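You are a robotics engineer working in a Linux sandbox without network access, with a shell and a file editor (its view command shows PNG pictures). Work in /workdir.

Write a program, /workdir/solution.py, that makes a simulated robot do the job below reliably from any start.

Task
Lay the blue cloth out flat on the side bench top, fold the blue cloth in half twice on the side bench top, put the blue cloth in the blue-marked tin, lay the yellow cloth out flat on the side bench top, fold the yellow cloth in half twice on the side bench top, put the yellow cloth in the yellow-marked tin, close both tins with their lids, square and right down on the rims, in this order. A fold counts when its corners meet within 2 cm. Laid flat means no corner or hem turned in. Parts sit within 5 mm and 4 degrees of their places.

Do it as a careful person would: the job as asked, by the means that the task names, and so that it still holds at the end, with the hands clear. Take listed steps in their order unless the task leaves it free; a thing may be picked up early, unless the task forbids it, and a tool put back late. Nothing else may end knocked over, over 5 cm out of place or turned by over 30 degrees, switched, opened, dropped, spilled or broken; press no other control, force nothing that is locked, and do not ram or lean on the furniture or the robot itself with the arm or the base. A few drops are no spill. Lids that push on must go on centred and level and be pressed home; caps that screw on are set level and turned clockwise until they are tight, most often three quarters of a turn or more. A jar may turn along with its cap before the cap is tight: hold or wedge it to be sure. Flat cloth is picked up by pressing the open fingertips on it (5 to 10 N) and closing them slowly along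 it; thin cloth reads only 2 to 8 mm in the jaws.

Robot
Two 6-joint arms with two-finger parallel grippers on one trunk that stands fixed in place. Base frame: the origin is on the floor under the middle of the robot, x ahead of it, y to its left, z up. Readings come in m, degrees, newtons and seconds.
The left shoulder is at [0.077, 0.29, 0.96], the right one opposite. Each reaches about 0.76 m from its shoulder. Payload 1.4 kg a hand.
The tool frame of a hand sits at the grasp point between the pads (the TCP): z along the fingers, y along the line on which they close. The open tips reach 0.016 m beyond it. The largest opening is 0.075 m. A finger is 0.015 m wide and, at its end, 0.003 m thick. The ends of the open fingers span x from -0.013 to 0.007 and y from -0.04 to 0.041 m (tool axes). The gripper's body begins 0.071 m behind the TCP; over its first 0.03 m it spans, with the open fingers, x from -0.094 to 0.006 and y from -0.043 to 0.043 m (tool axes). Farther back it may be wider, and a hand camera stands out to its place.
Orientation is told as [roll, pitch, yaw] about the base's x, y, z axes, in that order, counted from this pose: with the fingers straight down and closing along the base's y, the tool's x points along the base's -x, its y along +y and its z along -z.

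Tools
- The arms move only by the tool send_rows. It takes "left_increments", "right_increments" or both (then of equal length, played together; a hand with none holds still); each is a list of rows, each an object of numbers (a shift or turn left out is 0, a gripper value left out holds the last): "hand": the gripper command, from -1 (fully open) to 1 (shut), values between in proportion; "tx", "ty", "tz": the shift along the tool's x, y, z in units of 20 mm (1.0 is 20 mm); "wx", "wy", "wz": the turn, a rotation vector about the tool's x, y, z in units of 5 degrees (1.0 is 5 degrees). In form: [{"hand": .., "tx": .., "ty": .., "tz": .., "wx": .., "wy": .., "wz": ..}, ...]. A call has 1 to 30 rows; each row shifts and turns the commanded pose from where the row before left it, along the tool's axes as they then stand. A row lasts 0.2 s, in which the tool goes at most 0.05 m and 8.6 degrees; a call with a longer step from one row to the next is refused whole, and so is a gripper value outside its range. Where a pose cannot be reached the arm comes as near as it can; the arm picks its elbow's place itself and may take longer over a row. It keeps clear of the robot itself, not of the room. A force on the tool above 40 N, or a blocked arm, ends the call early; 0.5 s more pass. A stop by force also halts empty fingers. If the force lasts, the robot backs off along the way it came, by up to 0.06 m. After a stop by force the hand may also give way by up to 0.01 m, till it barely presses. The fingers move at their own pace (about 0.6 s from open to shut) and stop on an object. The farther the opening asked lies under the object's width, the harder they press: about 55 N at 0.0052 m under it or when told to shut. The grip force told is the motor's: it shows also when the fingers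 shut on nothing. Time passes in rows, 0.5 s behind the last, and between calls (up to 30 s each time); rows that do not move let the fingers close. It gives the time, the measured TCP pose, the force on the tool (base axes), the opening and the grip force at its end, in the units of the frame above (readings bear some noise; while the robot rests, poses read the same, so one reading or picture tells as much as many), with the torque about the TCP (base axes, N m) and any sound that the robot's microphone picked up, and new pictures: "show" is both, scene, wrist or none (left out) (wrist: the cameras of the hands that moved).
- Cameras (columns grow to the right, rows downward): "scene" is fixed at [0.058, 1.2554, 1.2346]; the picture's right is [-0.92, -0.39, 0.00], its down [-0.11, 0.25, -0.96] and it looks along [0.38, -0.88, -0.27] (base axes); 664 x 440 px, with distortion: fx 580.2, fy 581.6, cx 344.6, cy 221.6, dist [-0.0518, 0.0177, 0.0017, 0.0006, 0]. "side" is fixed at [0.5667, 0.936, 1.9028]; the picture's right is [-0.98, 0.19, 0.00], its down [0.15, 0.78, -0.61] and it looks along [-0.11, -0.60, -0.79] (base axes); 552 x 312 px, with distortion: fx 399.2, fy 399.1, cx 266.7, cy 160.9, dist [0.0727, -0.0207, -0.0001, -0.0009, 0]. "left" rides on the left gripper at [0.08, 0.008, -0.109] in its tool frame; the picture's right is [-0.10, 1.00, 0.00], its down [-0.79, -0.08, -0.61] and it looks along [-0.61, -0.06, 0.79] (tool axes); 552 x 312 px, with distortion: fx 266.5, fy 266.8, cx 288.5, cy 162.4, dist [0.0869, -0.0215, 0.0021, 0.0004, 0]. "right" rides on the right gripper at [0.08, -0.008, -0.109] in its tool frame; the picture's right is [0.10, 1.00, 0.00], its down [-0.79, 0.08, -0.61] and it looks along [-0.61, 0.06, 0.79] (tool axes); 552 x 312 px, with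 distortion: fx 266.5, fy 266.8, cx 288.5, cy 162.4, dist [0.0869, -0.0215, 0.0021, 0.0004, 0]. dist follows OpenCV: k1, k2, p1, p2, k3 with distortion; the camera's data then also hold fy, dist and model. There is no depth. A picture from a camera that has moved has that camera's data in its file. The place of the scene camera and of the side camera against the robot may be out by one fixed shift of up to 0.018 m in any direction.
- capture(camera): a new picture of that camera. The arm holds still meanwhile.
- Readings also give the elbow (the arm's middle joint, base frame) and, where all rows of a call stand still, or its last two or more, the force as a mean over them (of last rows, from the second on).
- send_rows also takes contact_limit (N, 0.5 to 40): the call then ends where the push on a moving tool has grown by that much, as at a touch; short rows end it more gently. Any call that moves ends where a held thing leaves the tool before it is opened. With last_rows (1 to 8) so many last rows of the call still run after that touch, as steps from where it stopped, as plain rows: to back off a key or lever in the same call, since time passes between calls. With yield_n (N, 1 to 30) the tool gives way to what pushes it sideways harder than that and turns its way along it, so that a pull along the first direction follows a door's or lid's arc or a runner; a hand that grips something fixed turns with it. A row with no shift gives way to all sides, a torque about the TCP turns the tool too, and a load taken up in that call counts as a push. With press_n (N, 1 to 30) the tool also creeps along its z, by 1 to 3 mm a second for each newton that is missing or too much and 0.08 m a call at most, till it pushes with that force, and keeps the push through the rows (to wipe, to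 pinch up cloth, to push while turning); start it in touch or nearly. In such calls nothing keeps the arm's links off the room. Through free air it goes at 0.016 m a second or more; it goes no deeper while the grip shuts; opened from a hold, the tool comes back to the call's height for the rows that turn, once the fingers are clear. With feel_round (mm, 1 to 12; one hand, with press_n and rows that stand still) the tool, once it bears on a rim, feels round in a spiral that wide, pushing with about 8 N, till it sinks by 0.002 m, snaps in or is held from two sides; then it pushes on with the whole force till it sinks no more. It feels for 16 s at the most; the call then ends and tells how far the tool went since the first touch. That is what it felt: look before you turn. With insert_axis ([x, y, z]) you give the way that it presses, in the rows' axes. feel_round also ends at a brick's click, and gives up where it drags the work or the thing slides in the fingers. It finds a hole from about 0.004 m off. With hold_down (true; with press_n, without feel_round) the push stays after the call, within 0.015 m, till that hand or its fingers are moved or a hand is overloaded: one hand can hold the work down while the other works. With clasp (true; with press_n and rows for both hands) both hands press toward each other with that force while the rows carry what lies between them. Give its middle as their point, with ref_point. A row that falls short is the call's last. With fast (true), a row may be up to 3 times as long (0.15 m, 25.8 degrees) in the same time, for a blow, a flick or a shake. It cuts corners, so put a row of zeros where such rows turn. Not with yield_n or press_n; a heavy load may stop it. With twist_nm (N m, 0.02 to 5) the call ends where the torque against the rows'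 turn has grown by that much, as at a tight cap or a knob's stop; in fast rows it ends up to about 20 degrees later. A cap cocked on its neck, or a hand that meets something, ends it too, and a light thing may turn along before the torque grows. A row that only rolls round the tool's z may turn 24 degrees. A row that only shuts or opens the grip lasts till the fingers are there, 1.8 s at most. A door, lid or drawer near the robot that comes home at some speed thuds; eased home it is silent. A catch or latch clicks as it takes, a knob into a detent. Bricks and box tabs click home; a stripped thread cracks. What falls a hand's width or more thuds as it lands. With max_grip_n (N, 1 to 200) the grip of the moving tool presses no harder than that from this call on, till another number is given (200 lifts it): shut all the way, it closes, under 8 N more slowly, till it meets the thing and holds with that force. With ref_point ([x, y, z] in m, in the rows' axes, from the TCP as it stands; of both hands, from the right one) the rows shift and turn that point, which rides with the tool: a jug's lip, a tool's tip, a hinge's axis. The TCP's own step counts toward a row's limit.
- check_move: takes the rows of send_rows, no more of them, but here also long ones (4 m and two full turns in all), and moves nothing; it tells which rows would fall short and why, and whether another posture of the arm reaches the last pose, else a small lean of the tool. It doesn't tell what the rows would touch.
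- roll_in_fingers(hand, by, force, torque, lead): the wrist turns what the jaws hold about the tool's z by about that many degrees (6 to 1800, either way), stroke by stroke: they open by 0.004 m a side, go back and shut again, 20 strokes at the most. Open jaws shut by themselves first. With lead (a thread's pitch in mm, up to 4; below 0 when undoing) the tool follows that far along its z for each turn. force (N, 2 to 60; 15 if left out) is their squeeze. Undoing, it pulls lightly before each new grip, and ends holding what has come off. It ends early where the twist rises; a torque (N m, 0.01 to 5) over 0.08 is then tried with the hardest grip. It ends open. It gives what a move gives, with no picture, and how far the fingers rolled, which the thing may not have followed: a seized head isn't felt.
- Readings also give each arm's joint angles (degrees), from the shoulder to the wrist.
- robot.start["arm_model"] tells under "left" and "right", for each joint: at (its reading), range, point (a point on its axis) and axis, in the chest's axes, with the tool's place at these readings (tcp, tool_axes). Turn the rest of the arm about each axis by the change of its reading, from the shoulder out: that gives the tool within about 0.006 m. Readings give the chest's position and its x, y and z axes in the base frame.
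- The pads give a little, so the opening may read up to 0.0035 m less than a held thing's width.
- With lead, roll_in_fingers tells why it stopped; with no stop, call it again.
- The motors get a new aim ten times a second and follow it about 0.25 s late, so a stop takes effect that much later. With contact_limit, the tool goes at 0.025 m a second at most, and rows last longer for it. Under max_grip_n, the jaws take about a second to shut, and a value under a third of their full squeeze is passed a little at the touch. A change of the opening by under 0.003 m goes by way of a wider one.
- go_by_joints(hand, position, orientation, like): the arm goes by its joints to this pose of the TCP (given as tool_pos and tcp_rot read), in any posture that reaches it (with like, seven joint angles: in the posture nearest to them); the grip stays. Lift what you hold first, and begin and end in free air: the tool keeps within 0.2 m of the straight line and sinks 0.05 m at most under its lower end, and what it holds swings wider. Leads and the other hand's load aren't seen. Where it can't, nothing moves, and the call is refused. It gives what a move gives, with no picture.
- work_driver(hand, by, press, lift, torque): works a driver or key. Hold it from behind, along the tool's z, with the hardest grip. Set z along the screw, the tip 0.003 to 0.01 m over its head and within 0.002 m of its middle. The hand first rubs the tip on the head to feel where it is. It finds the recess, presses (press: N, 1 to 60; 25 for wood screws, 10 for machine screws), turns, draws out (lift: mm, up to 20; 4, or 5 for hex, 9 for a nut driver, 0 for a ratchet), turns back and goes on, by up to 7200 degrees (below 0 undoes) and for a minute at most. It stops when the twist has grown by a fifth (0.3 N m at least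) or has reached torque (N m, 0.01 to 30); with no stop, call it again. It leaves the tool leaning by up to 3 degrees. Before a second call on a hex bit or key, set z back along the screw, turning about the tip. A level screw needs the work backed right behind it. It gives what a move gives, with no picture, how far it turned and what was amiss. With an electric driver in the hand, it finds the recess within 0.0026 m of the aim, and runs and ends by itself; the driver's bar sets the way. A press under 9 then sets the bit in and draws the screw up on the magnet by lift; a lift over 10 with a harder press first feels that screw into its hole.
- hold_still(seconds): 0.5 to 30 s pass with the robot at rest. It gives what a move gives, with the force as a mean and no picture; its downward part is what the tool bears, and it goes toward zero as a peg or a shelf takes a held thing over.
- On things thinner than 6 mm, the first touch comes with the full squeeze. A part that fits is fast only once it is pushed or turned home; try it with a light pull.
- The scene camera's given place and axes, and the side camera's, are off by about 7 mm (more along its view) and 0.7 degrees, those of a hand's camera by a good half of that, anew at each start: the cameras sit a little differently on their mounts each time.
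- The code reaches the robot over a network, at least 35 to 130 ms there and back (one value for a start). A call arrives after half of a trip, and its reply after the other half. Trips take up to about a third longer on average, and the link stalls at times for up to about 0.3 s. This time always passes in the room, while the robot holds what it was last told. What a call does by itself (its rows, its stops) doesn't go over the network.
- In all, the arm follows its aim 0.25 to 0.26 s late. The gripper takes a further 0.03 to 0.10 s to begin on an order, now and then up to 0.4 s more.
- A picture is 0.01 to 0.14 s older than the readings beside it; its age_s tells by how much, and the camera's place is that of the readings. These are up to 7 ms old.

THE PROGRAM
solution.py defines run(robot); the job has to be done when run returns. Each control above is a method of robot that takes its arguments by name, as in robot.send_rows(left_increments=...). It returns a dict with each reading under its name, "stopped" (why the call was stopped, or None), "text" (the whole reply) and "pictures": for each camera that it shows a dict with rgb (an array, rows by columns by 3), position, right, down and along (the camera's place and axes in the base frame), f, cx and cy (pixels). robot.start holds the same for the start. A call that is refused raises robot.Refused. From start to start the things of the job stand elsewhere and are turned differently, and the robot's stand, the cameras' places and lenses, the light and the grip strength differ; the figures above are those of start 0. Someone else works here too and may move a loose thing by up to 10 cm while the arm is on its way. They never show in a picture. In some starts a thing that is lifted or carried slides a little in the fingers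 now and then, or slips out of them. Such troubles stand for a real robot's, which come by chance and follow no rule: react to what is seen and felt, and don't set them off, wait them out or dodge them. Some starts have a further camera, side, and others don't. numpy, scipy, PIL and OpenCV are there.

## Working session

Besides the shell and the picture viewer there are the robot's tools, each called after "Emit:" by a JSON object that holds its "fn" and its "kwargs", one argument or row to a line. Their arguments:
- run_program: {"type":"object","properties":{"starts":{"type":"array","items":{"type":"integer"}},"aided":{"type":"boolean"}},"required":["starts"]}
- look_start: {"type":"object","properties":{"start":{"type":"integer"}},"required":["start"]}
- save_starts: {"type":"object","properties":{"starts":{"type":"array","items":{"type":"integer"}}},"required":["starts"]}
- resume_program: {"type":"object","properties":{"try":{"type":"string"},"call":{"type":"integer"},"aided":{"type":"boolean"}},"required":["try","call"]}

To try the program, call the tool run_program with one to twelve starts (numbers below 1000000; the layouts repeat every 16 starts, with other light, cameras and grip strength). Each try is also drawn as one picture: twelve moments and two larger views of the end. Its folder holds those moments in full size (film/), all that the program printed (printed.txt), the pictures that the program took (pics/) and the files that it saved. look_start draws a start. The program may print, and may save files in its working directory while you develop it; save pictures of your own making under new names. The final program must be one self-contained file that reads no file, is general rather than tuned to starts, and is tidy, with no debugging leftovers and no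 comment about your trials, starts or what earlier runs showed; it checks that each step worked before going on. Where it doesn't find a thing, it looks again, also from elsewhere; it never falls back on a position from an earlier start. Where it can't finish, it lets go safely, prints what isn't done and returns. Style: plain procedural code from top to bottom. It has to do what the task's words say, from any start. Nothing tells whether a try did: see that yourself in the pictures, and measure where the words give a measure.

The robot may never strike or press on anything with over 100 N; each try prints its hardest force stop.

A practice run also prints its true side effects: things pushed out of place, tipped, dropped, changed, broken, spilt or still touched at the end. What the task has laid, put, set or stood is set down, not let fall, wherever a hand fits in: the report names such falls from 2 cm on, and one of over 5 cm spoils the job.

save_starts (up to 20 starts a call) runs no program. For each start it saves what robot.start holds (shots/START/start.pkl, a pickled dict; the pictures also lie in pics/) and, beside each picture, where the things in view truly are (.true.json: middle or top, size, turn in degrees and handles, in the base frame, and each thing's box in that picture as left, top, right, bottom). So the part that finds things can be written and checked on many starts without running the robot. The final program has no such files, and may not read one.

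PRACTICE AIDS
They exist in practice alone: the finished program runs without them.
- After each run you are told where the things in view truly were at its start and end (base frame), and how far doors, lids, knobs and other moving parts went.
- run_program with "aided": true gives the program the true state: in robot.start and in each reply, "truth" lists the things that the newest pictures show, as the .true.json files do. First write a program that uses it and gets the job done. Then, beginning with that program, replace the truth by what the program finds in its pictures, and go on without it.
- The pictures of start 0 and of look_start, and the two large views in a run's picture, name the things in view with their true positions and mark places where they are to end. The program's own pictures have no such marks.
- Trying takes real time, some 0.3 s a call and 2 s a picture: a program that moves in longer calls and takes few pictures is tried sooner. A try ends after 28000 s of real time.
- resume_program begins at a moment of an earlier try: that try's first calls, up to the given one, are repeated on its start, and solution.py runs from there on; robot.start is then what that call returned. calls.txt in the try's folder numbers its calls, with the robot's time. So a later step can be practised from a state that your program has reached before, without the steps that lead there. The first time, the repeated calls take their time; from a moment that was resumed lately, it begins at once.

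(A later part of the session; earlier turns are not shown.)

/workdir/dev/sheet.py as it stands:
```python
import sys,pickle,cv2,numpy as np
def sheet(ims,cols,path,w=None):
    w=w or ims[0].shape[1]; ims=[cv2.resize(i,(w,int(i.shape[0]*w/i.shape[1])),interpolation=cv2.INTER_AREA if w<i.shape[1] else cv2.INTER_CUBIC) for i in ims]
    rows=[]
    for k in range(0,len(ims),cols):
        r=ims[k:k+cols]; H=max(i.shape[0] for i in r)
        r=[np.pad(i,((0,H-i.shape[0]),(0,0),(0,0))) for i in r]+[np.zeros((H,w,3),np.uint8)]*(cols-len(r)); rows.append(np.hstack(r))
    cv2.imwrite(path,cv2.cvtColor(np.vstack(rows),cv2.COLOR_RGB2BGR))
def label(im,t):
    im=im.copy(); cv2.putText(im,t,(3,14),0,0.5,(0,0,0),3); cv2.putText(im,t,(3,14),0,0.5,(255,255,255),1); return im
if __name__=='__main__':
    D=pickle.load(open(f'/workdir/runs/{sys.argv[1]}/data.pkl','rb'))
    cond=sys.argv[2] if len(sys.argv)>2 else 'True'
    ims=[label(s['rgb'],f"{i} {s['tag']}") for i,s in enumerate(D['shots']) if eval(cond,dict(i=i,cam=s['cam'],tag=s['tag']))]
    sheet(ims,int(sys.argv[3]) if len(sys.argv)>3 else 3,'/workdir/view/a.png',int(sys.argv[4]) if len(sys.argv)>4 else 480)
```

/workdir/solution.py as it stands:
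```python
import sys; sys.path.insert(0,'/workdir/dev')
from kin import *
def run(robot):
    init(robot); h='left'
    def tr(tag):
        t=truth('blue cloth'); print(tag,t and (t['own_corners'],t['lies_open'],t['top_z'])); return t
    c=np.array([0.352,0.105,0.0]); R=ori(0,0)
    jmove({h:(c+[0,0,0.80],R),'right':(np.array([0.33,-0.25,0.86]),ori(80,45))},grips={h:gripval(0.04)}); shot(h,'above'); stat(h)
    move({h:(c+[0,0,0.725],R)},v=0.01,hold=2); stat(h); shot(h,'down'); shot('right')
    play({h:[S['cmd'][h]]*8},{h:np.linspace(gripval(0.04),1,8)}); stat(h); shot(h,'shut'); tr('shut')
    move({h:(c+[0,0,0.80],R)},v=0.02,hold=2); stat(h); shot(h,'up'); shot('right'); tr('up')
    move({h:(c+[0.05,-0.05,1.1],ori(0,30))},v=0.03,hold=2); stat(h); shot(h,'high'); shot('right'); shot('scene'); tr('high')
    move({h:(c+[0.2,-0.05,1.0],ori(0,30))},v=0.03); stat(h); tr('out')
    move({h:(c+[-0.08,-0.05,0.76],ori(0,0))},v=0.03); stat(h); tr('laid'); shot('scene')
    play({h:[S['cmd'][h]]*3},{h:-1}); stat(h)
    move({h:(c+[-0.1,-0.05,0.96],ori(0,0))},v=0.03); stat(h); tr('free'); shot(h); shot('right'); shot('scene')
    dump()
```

View /workdir/view/a.png

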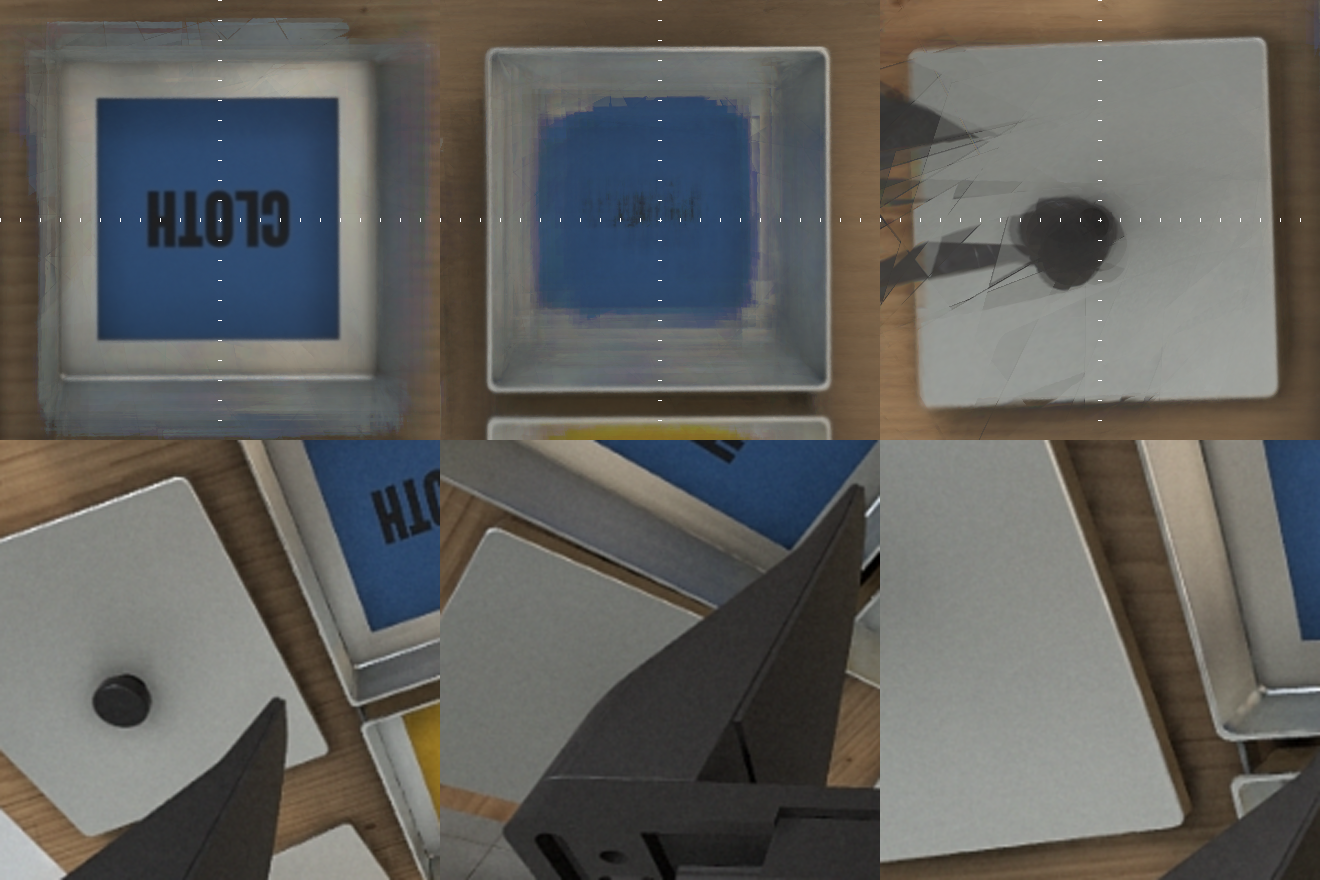

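```bash
cd /workdir
cat > dev/p1_arm.py <<'EOF'
"""Lay out two cloths, fold each twice, put each in its tin and close the tins.

A pose is (position, rotation matrix) of a tool in the base frame. Lengths are in
metres and angles in radians.
"""
import itertools

import cv2
import numpy as np
from scipy import ndimage
from scipy.optimize import least_squares
from scipy.spatial.transform import Rotation

DEG = np.pi / 180
HANDS = ("left", "right")
OTHER = {"left": "right", "right": "left"}
SIDE = {"left": 1, "right": -1}
COLOURS = ("blue", "yellow")
UP = np.array([0.0, 0.0, 1.0])
FINGERS_DOWN = np.diag([-1.0, 1.0, -1.0])
OPEN = 0.075

# Joints: heading, shoulder, elbow, wrist pitch, wrist swing, roll.
JOINT_LOW = np.array([-140, -60, 14, -70, -84, -113]) * DEG
JOINT_HIGH = np.array([140, 112, 155, 99, 84, 113]) * DEG
JOINT_FRICTION = np.array([0.2, 1.0, 0.8, 0.5, 0.65, 0.6]) * DEG
JOINT_PLAY = np.array([0.16, 0.08, 0.03, 0.03, 0.12, 0.15]) * DEG
JOINT_SAG = 0.07 * DEG  # per N m

# Balls (tool x, y, z, radius) that enclose a gripper with its camera.
HAND_BALLS = np.array([[-0.004, 0, 0.0, 0.018], [-0.022, 0, -0.04, 0.036], [-0.044, 0, -0.088, 0.06],
                       [-0.044, 0, -0.14, 0.042], [0.082, 0, -0.115, 0.028], [0.03, 0, -0.12, 0.02]])

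ARMS = {}   # per hand: geometry, calibration and the state of its command
STATE = {}  # the robot, its last reply and what is known of the bench


# ---------------------------------------------------------------- geometry

def turn(vector):
    return cv2.Rodrigues(np.asarray(vector, float))[0]


def turn_of(matrix):
    return Rotation.from_matrix(matrix).as_rotvec()


def unit(vector):
    return vector / max(np.linalg.norm(vector), 1e-9)


def distance(a, b):
    return float(np.linalg.norm(np.asarray(a)[:2] - np.asarray(b)[:2]))


def heading(vector):
    return float(np.arctan2(vector[1], vector[0]))


def toward(angle):
    return np.array([np.cos(angle), np.sin(angle)])


def wrap(angle, period=2 * np.pi):
    return (angle + period / 2) % period - period / 2


def above(point, height):
    """The point at this height over the bench top."""
    return np.array([point[0], point[1], STATE["bench_z"] + height])


def attitude(yaw, lean=0.0, lean_to=None):
    """Tool rotation: the camera faces yaw and the fingers point lean off the vertical toward lean_to."""
    lean_to = yaw if lean_to is None else lean_to
    return turn(lean * np.array([np.sin(lean_to), -np.cos(lean_to), 0])) @ turn(yaw * UP) @ FINGERS_DOWN


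# ---------------------------------------------------------------- arm model

def read_pose(reply, hand):
    rotation = Rotation.from_euler("xyz", reply[hand + "_tcp_rot"], degrees=True).as_matrix()
    return np.array(reply[hand + "_tool_pos"]), rotation @ FINGERS_DOWN


def set_up(robot):
    STATE.clear()
    STATE.update(robot=robot, reply=robot.start, bench_z=robot.start["chest position"][2] - 0.23)
    for hand in HANDS:
        model = robot.start["arm_model"][hand]
        point, axis = np.array(model["point"]), np.array(model["axis"])
        wrist = point[5] + axis[5] * ((point[6] - point[5]) @ axis[5])
        ARMS[hand] = dict(
            base=np.r_[point[0][:2], point[1][2]] + robot.start["chest position"],
            links=[distance(point[1], point[0]), np.linalg.norm(point[3] - point[1]),
                   np.linalg.norm(point[4] - point[3]), np.linalg.norm(wrist - point[4])],
            tcp=np.array(model["tool_axes"]) @ (model["tcp"] - wrist),
            offset=np.zeros(6), shift=np.zeros(3), lens_shift=np.zeros(3), lens_turn=np.zeros(3),
            command=read_pose(robot.start, hand), bias=np.zeros(6), going=np.zeros(6), gap=OPEN)
        ARMS[hand]["joints"] = solve(hand, ARMS[hand]["command"])


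def chain(hand, joints):
    """Places of shoulder, elbow and both wrist joints, and the tool's pose, of the ideal arm."""
    arm = ARMS[hand]
    frame = turn(joints[0] * UP)
    places = [arm["base"] + frame[:, 0] * arm["links"][0]]
    for k in (1, 2, 3):
        frame = frame @ turn([0, joints[k], 0])
        places.append(places[-1] + frame[:, 2] * arm["links"][k])
    frame = frame @ turn([joints[4], 0, 0]) @ turn(joints[5] * UP)
    return np.array(places), (places[-1] + frame @ arm["tcp"], frame)


def solve(hand, pose):
    """Joint angles of the ideal arm for a pose; the elbow is straight where the pose is too far."""
    arm = ARMS[hand]
    out, upper, fore, drop = arm["links"]
    wrist = pose[0] - pose[1] @ arm["tcp"] - arm["base"]
    local = turn(-heading(wrist) * UP) @ pose[1]
    pitch = np.arctan2(local[0, 2], local[2, 2]) % (2 * np.pi)
    r, z = np.hypot(wrist[0], wrist[1]) - out - drop * np.sin(pitch), wrist[2] - drop * np.cos(pitch)
    bend = np.arccos(np.clip((r * r + z * z - upper ** 2 - fore ** 2) / (2 * upper * fore), -1, 1))
    lift = np.arctan2(r, z) - np.arctan2(fore * np.sin(bend), upper + fore * np.cos(bend))
    return np.array([heading(wrist), lift, bend, pitch - lift - bend,
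                     -np.arcsin(np.clip(local[1, 2], -1, 1)), np.arctan2(local[1, 0], local[1, 1])])


def sag(hand, joints):
    """How far the pitch joints give under the arm's own weight."""
    reach = np.array(ARMS[hand]["links"][1:]) * np.sin(np.cumsum(joints[1:4])) * [31, 19, 23]
    return JOINT_SAG * np.r_[0, np.cumsum(reach[::-1])[::-1], 0, 0]


def true_pose(hand, joints, going):
    """Where the tool really is at these joint readings, by the calibration."""
    arm = ARMS[hand]
    position, rotation = chain(hand, joints + arm["offset"] + sag(hand, joints) - JOINT_PLAY * going)[1]
    return position + arm["shift"], rotation


def joints_for(hand, pose):
    """The joint readings at which the tool really is at this pose."""
    joints = solve(hand, (pose[0] - ARMS[hand]["shift"], pose[1])) - ARMS[hand]["offset"]
    return joints - sag(hand, joints)


def measured(hand):
    return true_pose(hand, solve(hand, read_pose(STATE["reply"], hand)), ARMS[hand]["going"])


def aimed(hand):
    """The pose that the next path starts from: the measured one, or the aim of a tool that presses."""
    return true_pose(hand, ARMS[hand]["joints"], ARMS[hand]["going"])


def leeway(hand, pose):
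    """The smallest angle by which a joint stays inside its range at this pose."""
    joints = joints_for(hand, pose)
    return min((joints - JOINT_LOW).min(), (JOINT_HIGH - joints).min())


def balls(hand, pose):
    """Centres and radii of balls that enclose the gripper, wrist and forearm."""
    places = chain(hand, solve(hand, pose))[0]
    motor = places[3] + np.r_[unit((places[3] - places[0])[:2]) * 0.05, 0]
    centres = np.vstack([pose[0] + HAND_BALLS[:, :3] @ pose[1].T, motor, places[3], places[2],
                         0.7 * places[2] + 0.3 * places[1], 0.4 * places[2] + 0.6 * places[1], places[1]])
    return centres, np.r_[HAND_BALLS[:, 3], 0.045, 0.045, 0.05, 0.04, 0.04, 0.06]


def clearance(poses):
    """The room between the two arms; a hand that is not named stays where it is."""
    (a, ra), (b, rb) = (balls(hand, poses.get(hand) or aimed(hand)) for hand in HANDS)
    return (np.linalg.norm(a[:, None] - b, axis=2) - ra[:, None] - rb).min()


# ---------------------------------------------------------------- motion

def steps_between(a, b, stride, swing=6 * DEG):
    return int(np.ceil(max(np.linalg.norm(b[0] - a[0]) / stride, np.linalg.norm(turn_of(a[1].T @ b[1])) / swing, 1)))


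def straight(a, b, count):
    """count poses from a (left out) to b."""
    swing = turn_of(a[1].T @ b[1])
    return [(a[0] + (b[0] - a[0]) * k / count, a[1] @ turn(swing * k / count)) for k in range(1, count + 1)]


def command_for(hand, pose):
    """The command that takes the tool on to pose; every joint is led by its friction."""
    arm = ARMS[hand]
    joints = joints_for(hand, pose)
    change = joints + JOINT_PLAY * arm["going"] - arm["joints"]
    arm["going"] = np.clip(arm["going"] + change / (0.12 * DEG), -1, 1)
    arm["joints"] = joints + JOINT_PLAY * arm["going"]
    led = arm["joints"] + arm["bias"] + JOINT_FRICTION * arm["going"]
    return chain(hand, np.clip(led, JOINT_LOW - 2 * DEG, JOINT_HIGH + 2 * DEG))[1]


def row_to(hand, command, gap):
    position, rotation = ARMS[hand]["command"]
    values = np.r_[rotation.T @ (command[0] - position) / 0.02, turn_of(rotation.T @ command[1]) / (5 * DEG),
                   np.clip(1 - 2 * gap / OPEN, -1, 1)]
    ARMS[hand].update(command=command, gap=gap)
    return dict(zip(("tx", "ty", "tz", "wx", "wy", "wz", "hand"), map(float, values)))


def take_reading(hand):
    """Learn how far the resting arm lies off its command; start afresh if the command was cut short."""
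    arm = ARMS[hand]
    pose = read_pose(STATE["reply"], hand)
    arm["joints"] = solve(hand, pose)
    arm["bias"] = solve(hand, arm["command"]) - arm["joints"] - JOINT_FRICTION * arm["going"]
    if STATE["reply"]["stopped"] or np.abs(arm["bias"]).max() > 6 * DEG:
        arm.update(command=pose, bias=np.zeros(6), going=np.zeros(6), adrift=True)


def play(paths, gaps=None, rest=0, free=True, **options):
    """Run the hands along paths of poses, one pose a row. gaps: an opening, or one for each pose.

    free says that nothing holds the tools back at the end. Returns False if the robot stopped early.
    """
    count = max(len(path) for path in paths.values())
    rows = {hand: [] for hand in paths}
    for k in range(count + rest):
        commands = {hand: command_for(hand, path[min(k, len(path) - 1)]) for hand, path in paths.items()}
        parts = max(steps_between(ARMS[hand]["command"], commands[hand], 0.049, 8.4 * DEG) for hand in paths)
        for hand in paths:
            gap = np.atleast_1d((gaps or {}).get(hand, ARMS[hand]["gap"]))
            for part in straight(ARMS[hand]["command"], commands[hand], parts):
                rows[hand].append(row_to(hand, part, gap[min(k, len(gap) - 1)]))
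    for first in range(0, len(next(iter(rows.values()))), 30):
        batch = {hand + "_increments": rows[hand][first:first + 30] for hand in paths}
        STATE["reply"] = STATE["robot"].send_rows(**batch, **options)
        if STATE["reply"]["stopped"]:
            print("stopped:", STATE["reply"]["stopped"])
            break
    if free or STATE["reply"]["stopped"]:
        for hand in paths:
            take_reading(hand)
    return not STATE["reply"]["stopped"]


def move(goals, stride=0.035, **options):
    """Move the tools in straight lines; they arrive together."""
    count = max(steps_between(aimed(hand), goal, stride) for hand, goal in goals.items())
    return play({hand: straight(aimed(hand), goal, count) for hand, goal in goals.items()}, **options)


def settle(goals, within=0.001):
    """Correct what friction has left of the way to the goals."""
    for _ in range(3):
        off = {hand: goal for hand, goal in goals.items() if steps_between(measured(hand), goal, within, within * 8) > 1}
        if not off:
            break
        move(off, rest=2)


def rise(hands, height, **options):
    """Lift the tools straight up to at least this height over the bench, leaning as the wrists need it."""
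    goals = {}
    for hand in hands:
        position, rotation = measured(hand)
        if position[2] < STATE["bench_z"] + height - 0.005:
            goals[hand] = within_reach(hand, (above(position, height), rotation))
    return move(goals, **options) if goals else True


def within_reach(hand, pose):
    """The pose, with the fingers leaning away from the shoulder as far as is needed to reach it."""
    out = heading(pose[0] - ARMS[hand]["base"])
    axis = np.array([np.sin(out), -np.cos(out), 0])
    leaning = [(pose[0], turn(axis * lean * DEG) @ pose[1]) for lean in range(0, 80, 2)]
    return next((p for p in leaning if leeway(hand, p) > DEG), None) or max(leaning, key=lambda p: leeway(hand, p))


def joint_path(hand, goal):
    """Poses along an even turn of all joints to goal, kept above the lower of its two ends."""
    first, last = joints_for(hand, aimed(hand)), joints_for(hand, goal)
    count = max(steps_between(aimed(hand), goal, 0.04, 7 * DEG), int(np.abs(last - first).max() / (9 * DEG)))
    floor = min(aimed(hand)[0][2], goal[0][2])
    path = [true_pose(hand, first + (last - first) * k / count, 0) for k in range(1, count + 1)]
    return [pose if pose[0][2] > floor - 0.003 else within_reach(hand, (np.r_[pose[0][:2], floor], pose[1]))
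            for pose in path]


def rest_pose(hand):
    base = ARMS[hand]["base"]
    return base + [0.26, SIDE[hand] * 0.1, -0.01], attitude(SIDE[hand] * 10 * DEG, 8 * DEG)


def travel(goals, **options):
    """Go through free air to the goals; the other hand makes way if it has to."""
    rise(goals, 0.075)
    paths = {hand: joint_path(hand, goal) for hand, goal in goals.items()}
    count = max(len(path) for path in paths.values())
    room = min(clearance({hand: path[min(k, len(path) - 1)] for hand, path in paths.items()}) for k in range(count))
    if room < min(0.02, clearance({}) - 0.002) and (len(goals) == 1 or room < clearance(goals) - 0.002):
        away = list(goals) if len(goals) == 2 else [OTHER[hand] for hand in goals]
        rise(away, 0.075)
        play({hand: joint_path(hand, rest_pose(hand)) for hand in away})
        paths = {hand: joint_path(hand, goal) for hand, goal in goals.items()}
    return play(paths, **options)


def park(hands=HANDS):
    """Take open hands out of the way; an arm whose command was cut short gets a known one again."""
    travel({hand: rest_pose(hand) for hand in hands}, gaps={hand: OPEN for hand in hands})
    for hand in hands:
        if ARMS[hand].pop("adrift", False):
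            position, rotation = rest_pose(hand)
            angles = Rotation.from_matrix(rotation @ FINGERS_DOWN).as_euler("xyz", degrees=True)
            try:
                STATE["reply"] = STATE["robot"].go_by_joints(hand=hand, position=position.tolist(),
                                                             orientation=angles.tolist())
            except STATE["robot"].Refused:
                continue
            ARMS[hand].update(command=(position, rotation), going=np.zeros(6))
            take_reading(hand)

EOF
cat > dev/p2_vision.py <<'EOF'

# ---------------------------------------------------------------- cameras

def mount(hand):
    """A hand camera's nominal place and axes (right, down, along) in its tool frame."""
    s = SIDE[hand]
    axes = np.array([[-0.0975 * s, -0.7871, -0.609], [0.9952, -0.0771 * s, -0.0597 * s], [0.0, -0.612, 0.7909]])
    return np.array([0.0801, 0.0079 * s, -0.1094]), Rotation.from_matrix(axes).as_matrix()


def lens_pose(hand, pose):
    """The calibrated camera's place and axes when the tool is at pose."""
    place, axes = mount(hand)
    return pose[0] + pose[1] @ (place + ARMS[hand]["lens_shift"]), pose[1] @ turn(ARMS[hand]["lens_turn"]) @ axes


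def place_view(view):
    view["tool"] = true_pose(view["hand"], view["joints"], view["going"])
    view["place"], view["axes"] = lens_pose(view["hand"], view["tool"])


def look(hand):
    """A new picture of a hand's camera, with its calibrated pose."""
    view = dict(STATE["robot"].capture(camera=hand)["pictures"][hand])
    place, axes = mount(hand)
    rotation = Rotation.from_matrix(np.array([view["right"], view["down"], view["along"]]).T @ axes.T).as_matrix()
    view.update(hand=hand, going=ARMS[hand]["going"], gap=STATE["reply"][hand + "_finger_gap"],
                joints=solve(hand, (view["position"] - rotation @ place, rotation)),
                fy=view.get("fy", view["f"]), dist=np.array(view.get("dist", np.zeros(5)), float))
    place_view(view)
    return view


def project(view, points):
    """Pixels (column, row) of points in the base frame."""
    local = (np.asarray(points) - view["place"]) @ view["axes"]
    depth = np.maximum(local[..., 2], 1e-3)
    x, y = local[..., 0] / depth, local[..., 1] / depth
    k1, k2, p1, p2, k3 = view["dist"]
    r = np.minimum(x * x + y * y, 2.5)
    gain = 1 + r * (k1 + r * (k2 + r * k3))
    cross = np.clip(x * y, -2, 2)
    return np.stack([view["f"] * (x * gain + 2 * p1 * cross + p2 * (r + 2 * np.minimum(x * x, 2.5))) + view["cx"],
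                     view["fy"] * (y * gain + p1 * (r + 2 * np.minimum(y * y, 2.5)) + 2 * p2 * cross) + view["cy"]], -1)


def rays(view, pixels):
    """Directions of pixels in the camera's own axes."""
    matrix = np.array([[view["f"], 0, view["cx"]], [0, view["fy"], view["cy"]], [0, 0, 1]])
    flat = cv2.undistortPoints(np.asarray(pixels, float).reshape(-1, 1, 2), matrix, view["dist"]).reshape(-1, 2)
    return np.c_[flat, np.ones(len(flat))]


def on_level(view, pixels, height=0.0):
    """x and y at which the pixels' rays meet the level at this height over the bench."""
    ways = rays(view, pixels) @ view["axes"].T
    reach = (STATE["bench_z"] + height - view["place"][2]) / np.minimum(ways[:, 2], -0.05)
    return view["place"][:2] + ways[:, :2] * reach[:, None]


def sample(view, image, points):
    """The image's values at an array of points (rows, columns, 3); zero outside the picture."""
    pixels = np.clip(project(view, points), -1e4, 1e4).astype(np.float32)
    return cv2.remap(image.astype(np.float32), pixels[..., 0], pixels[..., 1], cv2.INTER_LINEAR)


def grid(middle, half, step, height=0.0):
    """Points of a level square, x down the rows and y along the columns."""
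    ticks = np.arange(-half, half, step)
    return np.stack(np.broadcast_arrays(middle[0] + ticks[:, None], middle[1] + ticks, STATE["bench_z"] + height), -1)


def box(size):
    return np.ones((size, size), np.uint8)


def closed(mask, size):
    return cv2.morphologyEx(mask.astype(np.uint8), cv2.MORPH_CLOSE, box(size)) > 0


def opened(mask, size):
    return cv2.morphologyEx(mask.astype(np.uint8), cv2.MORPH_OPEN, box(size)) > 0


def shrunk(mask, size):
    return cv2.erode(mask.astype(np.uint8), box(size)) > 0


def grown(mask, size):
    return cv2.dilate(mask.astype(np.uint8), box(size)) > 0


def blobs(mask, smallest):
    """Masks of the connected patches of at least that many pixels, the largest first."""
    count, labels, stats, _ = cv2.connectedComponentsWithStats(mask.astype(np.uint8))
    order = sorted(range(1, count), key=lambda k: -stats[k, cv2.CC_STAT_AREA])
    return [labels == k for k in order if stats[k, cv2.CC_STAT_AREA] >= smallest]


def tint(view, name):
    """Mask of the blue, yellow or wood-coloured pixels, by colour ratios."""
    red, green, blue = np.moveaxis(np.log(cv2.GaussianBlur(view["rgb"].astype(np.float32), (0, 0), 0.8) + 4), 2, 0)
    if name == "blue":
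        return blue - red > 0.45
    if name == "yellow":
        return (green - blue > 0.85) & (red - green < 0.5)
    return (red - blue > 0.3) & (green - blue < 0.7) & (red - green > 0.1)


def viewing_pose(hand, target, reach, rotation, row=-0.33):
    """The pose with this rotation whose camera sees the target from reach away, over the fingertips."""
    place, axes = lens_pose(hand, (np.zeros(3), rotation))
    return target - reach * unit(axes @ [0, row, 1]) - place, rotation


# ---------------------------------------------------------------- calibration

TIPS = np.array([[0.001, -0.0385, 0.016], [0.001, 0.0385, 0.016]])  # of the open fingers, tool frame
PATCH, PATCH_STEP = 10, 0.0015
DOUBT = np.r_[np.array([1, 1, 1, 2, 2, 3]) * DEG, [0.004] * 3, [0.005] * 3, [0.4 * DEG] * 3]


def find_lettering(view, colour):
    """The pixel in the middle of the black word on a tin's label, or None."""
    points = grid(on_level(view, [view["cx"], view["cy"] / 2])[0], 0.45, 0.002)
    bright = sample(view, view["rgb"].max(2), points)
    label = shrunk(closed(sample(view, tint(view, colour), points) > 0.5, 17), 3)
    ink = (bright < 0.65 * cv2.morphologyEx(bright, cv2.MORPH_CLOSE, box(9))) & label
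    for word in blobs(closed(ink, 7), 200):
        (column, row), sides, _ = cv2.minAreaRect(cv2.findNonZero(word.astype(np.uint8)))
        short, long = np.sort(sides) * 0.002
        if 0.058 < long < 0.088 and 0.02 < short < 0.04 and label[grown(word, 7)].mean() > 0.97:
            return project(view, points[0, 0] + [row * 0.002, column * 0.002, 0])
    return None


def find_fingertips(hand, views):
    """Note the mask of the open fingers, which stay dark in all views; return the rays of their tips."""
    lightest = np.percentile([view["rgb"][..., 0] / view["rgb"][..., 0].mean() for view in views], 75, axis=0)
    lightest = cv2.GaussianBlur(lightest.astype(np.float32), (0, 0), 0.7)
    view, tips, mask = views[0], [], np.zeros(lightest.shape, bool)
    for tip in TIPS:
        column, row = project(view, view["tool"][0] + view["tool"][1] @ tip).astype(int)
        near = lightest[row - 40:row + 60, column - 45:column + 45]
        level = (np.percentile(near, 4) + np.percentile(near, 70)) / 2
        rows, columns = np.nonzero(blobs(near < level, 1)[0])
        top = rows < rows.min() + 3
        tips.append([column - 45 + columns[top].mean(), row - 40 + rows[top].mean() - 1.5])
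        mask |= lightest < level
    ARMS[hand]["fingers"] = np.any([part for part in blobs(mask, 500) if part[-1].any()], axis=0)
    return rays(view, tips)


def match_patches(views, middle, search):
    """Sightings (view, mark, ray, weight) of patches of wood grain and of the labels, and the marks' heights."""
    points = grid(middle, 0.4, PATCH_STEP)
    maps, usable, on_label = [], [], 0
    for view in views:
        grey = sample(view, cv2.GaussianBlur(np.log(view["rgb"].mean(2) + 5), (0, 0), 0.7), points)
        maps.append(grey - cv2.GaussianBlur(grey, (0, 0), 3))
        wood = shrunk(closed(sample(view, tint(view, "wood"), points) > 0.5, 7), 2 * PATCH + 9)
        label = shrunk(closed(sample(view, tint(view, "blue") | tint(view, "yellow"), points) > 0.5, 21), 2 * PATCH + 3)
        off_tins = np.min([np.abs(points[..., :2] - tin).max(2) for tin in STATE["tins"].values()], axis=0)
        on_label = off_tins < 0.05
        steep = np.linalg.norm(points - view["place"], axis=2) < 2 * (view["place"][2] - STATE["bench_z"])
        usable.append(steep & ((wood & (off_tins > 0.135)) | (label & on_label)))
    maps, usable = np.array(maps), np.array(usable)
    mean = ((maps * usable).sum(0) / np.maximum(usable.sum(0), 3)).astype(np.float32)
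    edge = PATCH + search + 1
    shared = np.pad((usable.sum(0) >= 3)[edge:-edge, edge:-edge], edge).astype(np.uint8)
    marks = cv2.goodFeaturesToTrack(np.clip(mean, -0.08, 0.08), 160, 0.001, 16, mask=shared, blockSize=7)
    sightings, heights = [], []
    for column, row in [] if marks is None else marks[:, 0].astype(int):
        seen = np.nonzero(usable[:, row, column])[0]
        ranges = np.array([np.linalg.norm(views[k]["place"] - points[row, column]) for k in seen])
        areas = maps[seen, row - edge + 1:row + edge, column - edge + 1:column + edge]
        pattern = np.average(areas[:, search:-search, search:-search], 0, ranges ** -6).astype(np.float32)
        for k, area, reach in zip(seen, areas, ranges):
            score = cv2.matchTemplate(area, pattern, cv2.TM_CCOEFF_NORMED)
            _, best, _, (j, i) = cv2.minMaxLoc(score)
            if best < 0.6 or min(i, j) == 0 or max(i, j) == 2 * search:
                continue
            n = score[i - 1:i + 2, j - 1:j + 2].astype(float)
            mixed = (n[0, 2] + n[2, 0] - n[0, 0] - n[2, 2]) / 4
            peak = np.array([[2 * best - n[0, 1] - n[2, 1], mixed], [mixed, 2 * best - n[1, 0] - n[1, 2]]])
            weak, strong = np.linalg.eigvalsh(peak)
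            if weak > 1e-3:
                off = np.linalg.solve(peak, [n[2, 1] - n[0, 1], n[1, 2] - n[1, 0]]) / 2 + [i - search, j - search]
                pixel = project(views[k], points[row, column] + np.r_[off * PATCH_STEP, 0])
                sightings.append((k, len(heights), rays(views[k], pixel)[0], peak / strong / max(reach, 0.25) / 0.004))
        heights.append(0.003 * on_label[row, column])
    return sightings, heights


def adjust(views, tips, sightings, heights):
    """Fit both arms' errors and the bench's height so that all views agree; return the typical misfit."""
    which, mark, ray, weight = (np.array(column) for column in zip(*sightings))
    heights, squared = np.array(heights), weight @ weight
    drop = np.array([view["place"][2] - STATE["bench_z"] for view in views])[which]
    names = ("offset", "shift", "lens_shift", "lens_turn")

    def misfit(values):
        STATE["bench_z"] = values[-1] / 100
        out = [values[:-1]]
        for hand, errors in zip(HANDS, values[:-1].reshape(2, -1) * DOUBT):
            ARMS[hand].update(zip(names, np.split(errors, [6, 9, 12])))
            place, axes = lens_pose(hand, (np.zeros(3), np.eye(3)))
            local = (TIPS - place) @ axes
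            out.append((local / local[:, 2:] - tips[hand])[:, :2].ravel() / TIP_DOUBT)
        for view in views:
            place_view(view)
        place = np.array([view["place"] for view in views])[which]
        way = np.einsum("nij,nj->ni", np.array([view["axes"] for view in views])[which], ray)
        fall = place[:, 2] - STATE["bench_z"] - heights[mark]
        spot = place[:, :2] - way[:, :2] * (fall / way[:, 2])[:, None]
        total, pull = np.tile(np.eye(2) * 1e-6, (len(heights), 1, 1)), np.zeros((len(heights), 2))
        np.add.at(total, mark, squared)
        np.add.at(pull, mark, np.einsum("nij,nj->ni", squared, spot))
        agreed = np.linalg.solve(total, pull[..., None])[..., 0]
        off = (np.einsum("nij,nj->ni", weight, spot - agreed[mark]) * (drop / fall)[:, None]).ravel()
        return np.concatenate(out + [off / (1 + (off / 0.7) ** 2) ** 0.25])

    first = np.concatenate([np.concatenate([ARMS[hand][name] for name in names]) / DOUBT for hand in HANDS])
    best = least_squares(misfit, np.r_[first, STATE["bench_z"] * 100], max_nfev=15).x
    return np.median(np.linalg.norm(misfit(best)[-2 * len(which):].reshape(-1, 2), axis=1))


TIP_DOUBT = 1.0


def calibration_poses(hand, targets, count, rng):
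    """Poses that see the targets with joints as different as can be, in an order that is short to travel."""
    poses = []
    for _ in range(6000):
        target = above(targets[rng.integers(len(targets))] + rng.uniform(-0.04, 0.04, 2), 0)
        rotation = attitude(rng.uniform(-np.pi, np.pi), rng.uniform(0, 45 * DEG), rng.uniform(-np.pi, np.pi))
        pose = viewing_pose(hand, target, rng.uniform(0.24, 0.42), rotation)
        if 0.1 < pose[0][2] - STATE["bench_z"] and unit(target - lens_pose(hand, pose)[0])[2] < -0.6 \
                and leeway(hand, pose) > 5 * DEG and clearance({hand: pose}) > 0.06:
            centres, radii = balls(hand, pose)
            if (centres[:8, 0] - radii[:8]).min() > ARMS[hand]["base"][0] + 0.08 \
                    and (centres[:, 0] + radii).max() < targets[:, 0].max() + 0.2 \
                    and (centres[:, 2] - radii).min() > STATE["bench_z"] + 0.08:
                poses.append(pose)
        if len(poses) == 120:
            break
    joints = np.array([solve(hand, pose) for pose in poses]) * [1.5, 1.5, 1, 1, 2, 0.6]
    chosen = [0]
    while len(chosen) < count:
        chosen.append(int(np.linalg.norm(joints[:, None] - joints[chosen], axis=2).min(1).argmax()))
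    return [poses[k] for k in sorted(chosen, key=lambda k: joints[k, 5])]


def note_labels(views):
    """Put each tin where the views saw its label's word; return those sightings."""
    sightings = []
    for mark, colour in enumerate(COLOURS):
        spots = []
        for k, view in enumerate(views):
            pixel = find_lettering(view, colour)
            if pixel is not None:
                spots.append(on_level(view, pixel)[0])
                sightings.append((k, mark, rays(view, pixel)[0], np.eye(2) / 0.002))
        if spots:
            STATE["tins"][colour] = np.median(spots, axis=0)
    return sightings


def calibrate():
    """Look at the bench from many postures and work out the errors of joints and cameras."""
    STATE["tins"] = {}
    rng = np.random.default_rng(0)
    views = []
    for yaw, out in ((0, 0.24), (-35, 0.24), (-15, 0.32), (-55, 0.3), (30, 0.26)):
        travel({hand: within_reach(hand, (ARMS[hand]["base"] + np.r_[toward(SIDE[hand] * yaw * DEG / 2) * out, 0.02],
                                          attitude(SIDE[hand] * yaw * DEG))) for hand in HANDS}, rest=2)
        views += [look(hand) for hand in HANDS]
        note_labels(views[-2:])
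        if len(STATE["tins"]) == 2 and len(views) >= 4:
            break
    if len(STATE["tins"]) < 2:
        return False
    for _ in range(3):
        tins = np.mean(list(STATE["tins"].values()), axis=0)
        for hand in HANDS:
            park([OTHER[hand]])
            targets = tins + ([[0, 0.06], [-0.03, 0.2], [0, 0.32]] if hand == "left" else [[0, 0], [0.05, 0.05], [-0.03, 0.2]])
            for pose in calibration_poses(hand, targets, 13, rng):
                travel({hand: pose}, rest=3)
                views.append(look(hand))
        tips = {hand: find_fingertips(hand, [view for view in views if view["hand"] == hand]) for hand in HANDS}
        if fit_views(views, tips):
            STATE["survey"] = views
            return True
        views = []
    return False


def fit_views(views, tips):
    """Calibrate roughly on the labels, then finely on the wood grain."""
    for _ in range(2):
        sightings = note_labels(views)
        if len(sightings) < 10:
            return False
        adjust(views, tips, sightings, [0.003, 0.003])
    for search in (6, 4, 3):
        note_labels(views)
        sightings, heights = match_patches(views, np.mean(list(STATE["tins"].values()), axis=0) + [0, 0.2], search)
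        if len(sightings) < 100:
            return False
        misfit = adjust(views, tips, sightings, heights)
    note_labels(views)
    print(f"calibrated on {len(sightings)} sightings, misfit {misfit:.2f}, bench top at {STATE['bench_z']:.3f}")
    return misfit < 0.8

EOF
cat > dev/rec.py <<'EOF'

# ================= DEV ONLY =================
import os, pickle, time, sys, traceback, builtins, copy
REC = dict(views=[], calls=[], notes=[])
START = int(os.getcwd().split('start')[-1].split('_')[0]) if 'start' in os.getcwd() else -1
_T0 = time.time()
def print(*a, **k):
    with open('log.txt', 'a') as f:
        builtins.print('[%d %.0fs %.0fr]' % (len(REC['calls']), STATE['reply']['time'] if 'reply' in STATE else 0, time.time() - _T0), *a, file=f)
np.set_printoptions(precision=3, suppress=True, linewidth=200)
class Rec:
    def __init__(s, robot): s.r = robot; s.start = robot.start; s.Refused = robot.Refused
    def __getattr__(s, name):
        def call(**k):
            try: out = getattr(s.r, name)(**k)
            except s.r.Refused:
                REC['calls'].append(dict(name=name, refused=True)); raise
            REC['calls'].append(dict(name=name, out={a: b for a, b in out.items() if a not in ('pictures', 'text', 'truth')}, by=[f.name for f in traceback.extract_stack()[-6:-1]]))
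            if name == 'capture': REC['truth'] = out.get('truth')
            for line in out['text'].splitlines():
                if 'sound' in line or 'heard' in line or 'short' in line: print('   >>', line[:200])
            return out
        return call
_look = look
def keep(v, tag):
    d = {k: x for k, x in v.items() if k != 'rgb'}
    d.update(png=cv2.imencode('.png', v['rgb'])[1], tag=tag, truth=REC.get('truth'), call=len(REC['calls']), time=STATE['reply']['time']); v['id'] = d['id'] = len(REC['views']); REC['views'].append(d)
def look(hand, tag=None):
    v = _look(hand); v['truth'] = REC.get('truth')
    keep(v, tag or '/'.join(f.name for f in traceback.extract_stack()[-4:-1] if f.name[0] != '<')); return v
def snap(cam, tag=''):
    v = dict(STATE['robot'].capture(camera=cam)['pictures'][cam]); v['hand'] = cam; keep(v, tag); return v
def truth(name, cam='side', tag=None):
    for c in (cam, 'scene'):
        if c not in STATE['robot'].start['pictures'] and c == 'side' and not REC.get('resumed'): continue
        if tag: snap(c, tag)
        else: STATE['robot'].capture(camera=c)
        t = [t for t in REC['truth'] or [] if t['name'] == name]
        if t: return t if 'lid' in name else t[0]
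def mark(name):
    STATE['reply'] = STATE['robot'].hold_still(seconds=0.5)
    n = len(REC['calls']) + REC.get('base', 0)
    pickle.dump(dict(ARMS=ARMS, STATE={k: v for k, v in STATE.items() if k not in ('robot', 'survey')}, n=n), open(f'mark_{n}.pkl', 'wb')); print('MARK', name, n)
def restore(robot, path):
    d = pickle.load(open('/workdir/runs/' + path, 'rb')); ARMS.update(d['ARMS']); STATE.update(d['STATE'], robot=robot); REC.update(base=d['n'], resumed=True)
def dump():
    pickle.dump(dict(REC, ARMS=ARMS, STATE={k: v for k, v in STATE.items() if k not in ('robot', 'survey')}), open('data.pkl', 'wb'))
EOF
cat > dev/build.py <<'EOF'
import sys,glob
src=''.join(open(f).read() for f in sorted(glob.glob('/workdir/dev/p[0-9]_*.py')))
open('/workdir/dev/lib.py','w').write(src)
if len(sys.argv)>1 and sys.argv[1]=='lib': sys.exit()
if len(sys.argv)>1:
    src+=open('/workdir/dev/rec.py').read()+open(f'/workdir/dev/{sys.argv[1]}.py').read()+'''
_run = run
def run(robot):
    try: _run(Rec(robot))
    except Exception: print(traceback.format_exc()); builtins.print('CRASH', traceback.format_exc()[-300:])
    finally: dump()
'''
open('/workdir/solution.py','w').write(src.rstrip()+'\n'); compile(src,'s','exec')
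EOF
cat > dev/off.py <<'EOF'
import sys,glob,pickle,os; sys.path.insert(0,'/workdir/dev')
import lib; from lib import *
from sheet import sheet,label
np.set_printoptions(precision=3,suppress=True,linewidth=200)
def runs(pat): return sorted(os.path.basename(os.path.dirname(f)) for f in glob.glob(f'/workdir/runs/{pat}*/data.pkl'))
def load(run):
    D=pickle.load(open(f'/workdir/runs/{run}/data.pkl','rb')); ARMS.update(D['ARMS']); STATE.clear(); STATE.update(D['STATE'])
    for v in D['views']: v['rgb']=cv2.imdecode(v['png'],1)
    return D
def tr(v,name):
    t=[t for t in v['truth'] or [] if t['name']==name]; return t[0] if t else None
if __name__=='__main__':
    ims=[]
    for r in (runs(sys.argv[1][:-1]) if sys.argv[1][-1]=='*' else sys.argv[1].split(',')):
        D=load(r); cond=sys.argv[2] if len(sys.argv)>2 else 'True'
        ims+=[label(s['rgb'],f"{r[4:]} {i} {s['tag'][-30:]}") for i,s in enumerate(D['views']) if eval(cond,dict(i=i,n=len(D['views']),cam=s['hand'],tag=s['tag'],call=s['call']))]
    sheet(ims,int(sys.argv[3]) if len(sys.argv)>3 else 3,'/workdir/view/a.png',int(sys.argv[4]) if len(sys.argv)>4 else 480)
EOF
cat > dev/x_cal.py <<'EOF'
def run(robot):
    set_up(robot)
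    t=time.process_time()
    print(calibrate(), 'cpu', time.process_time()-t)
    T={t['name']:t for t in robot.start['truth']}
    for h in HANDS: print(h, ARMS[h]['offset']/DEG, ARMS[h]['shift']*1e3, ARMS[h]['lens_shift']*1e3, ARMS[h]['lens_turn']/DEG)
    for c in COLOURS: print(c,(STATE['tins'][c]-T[c+'-marked tin']['top'][:2])*1e3)
    park(); mark('cal')
    tin=STATE['tins']['blue']
    for h in HANDS:
        for dx,dy,yaw in ((0,0.2,0),(0.15,0.2,0)):
            g=within_reach(h,(above(tin+[dx,dy],0.05),attitude(-SIDE[h]*30*DEG)))
            travel({h:(g[0]+UP*0.04,g[1])},gaps={h:0},rest=1); e0=(measured(h)[0]-g[0]-UP*.04)*1e3
            move({h:g},rest=2); e1=(measured(h)[0]-g[0])*1e3; n=len(REC['calls']); settle({h:g}); e2=(measured(h)[0]-g[0])*1e3
            n=len(REC['calls'])-n
            move({h:(above(g[0],0.004),g[1])},stride=0.008,rest=2,free=False)
            p,R=measured(h); print(h,'track',e0,e1,e2,n,'tilt %.0f'%(np.arccos(-R[2,2])/DEG),'touch tip z',(p+R@[0,0,0.016]-above(g[0]+g[1]@[0,0,.016],0))*1e3,STATE['reply'][h+'_mean force'])
        park([h])
    for c in COLOURS:
        ctr=np.array(T[c+' cloth']['centre'])
        for yaw,reach in ((0,0.3),(70,0.3),(-70,0.22)):
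            for lean in range(-20,60,4):
                out=heading(ctr-ARMS['left']['base'])
                pose=viewing_pose('left',ctr,reach,attitude(out+yaw*DEG,lean*DEG,out))
                if leeway('left',pose)>2*DEG and pose[0][2]>0.82: travel({'left':pose},rest=2); look('left',c); break
EOF
python3 dev/build.py x_cal
```

```text
(no output)
```

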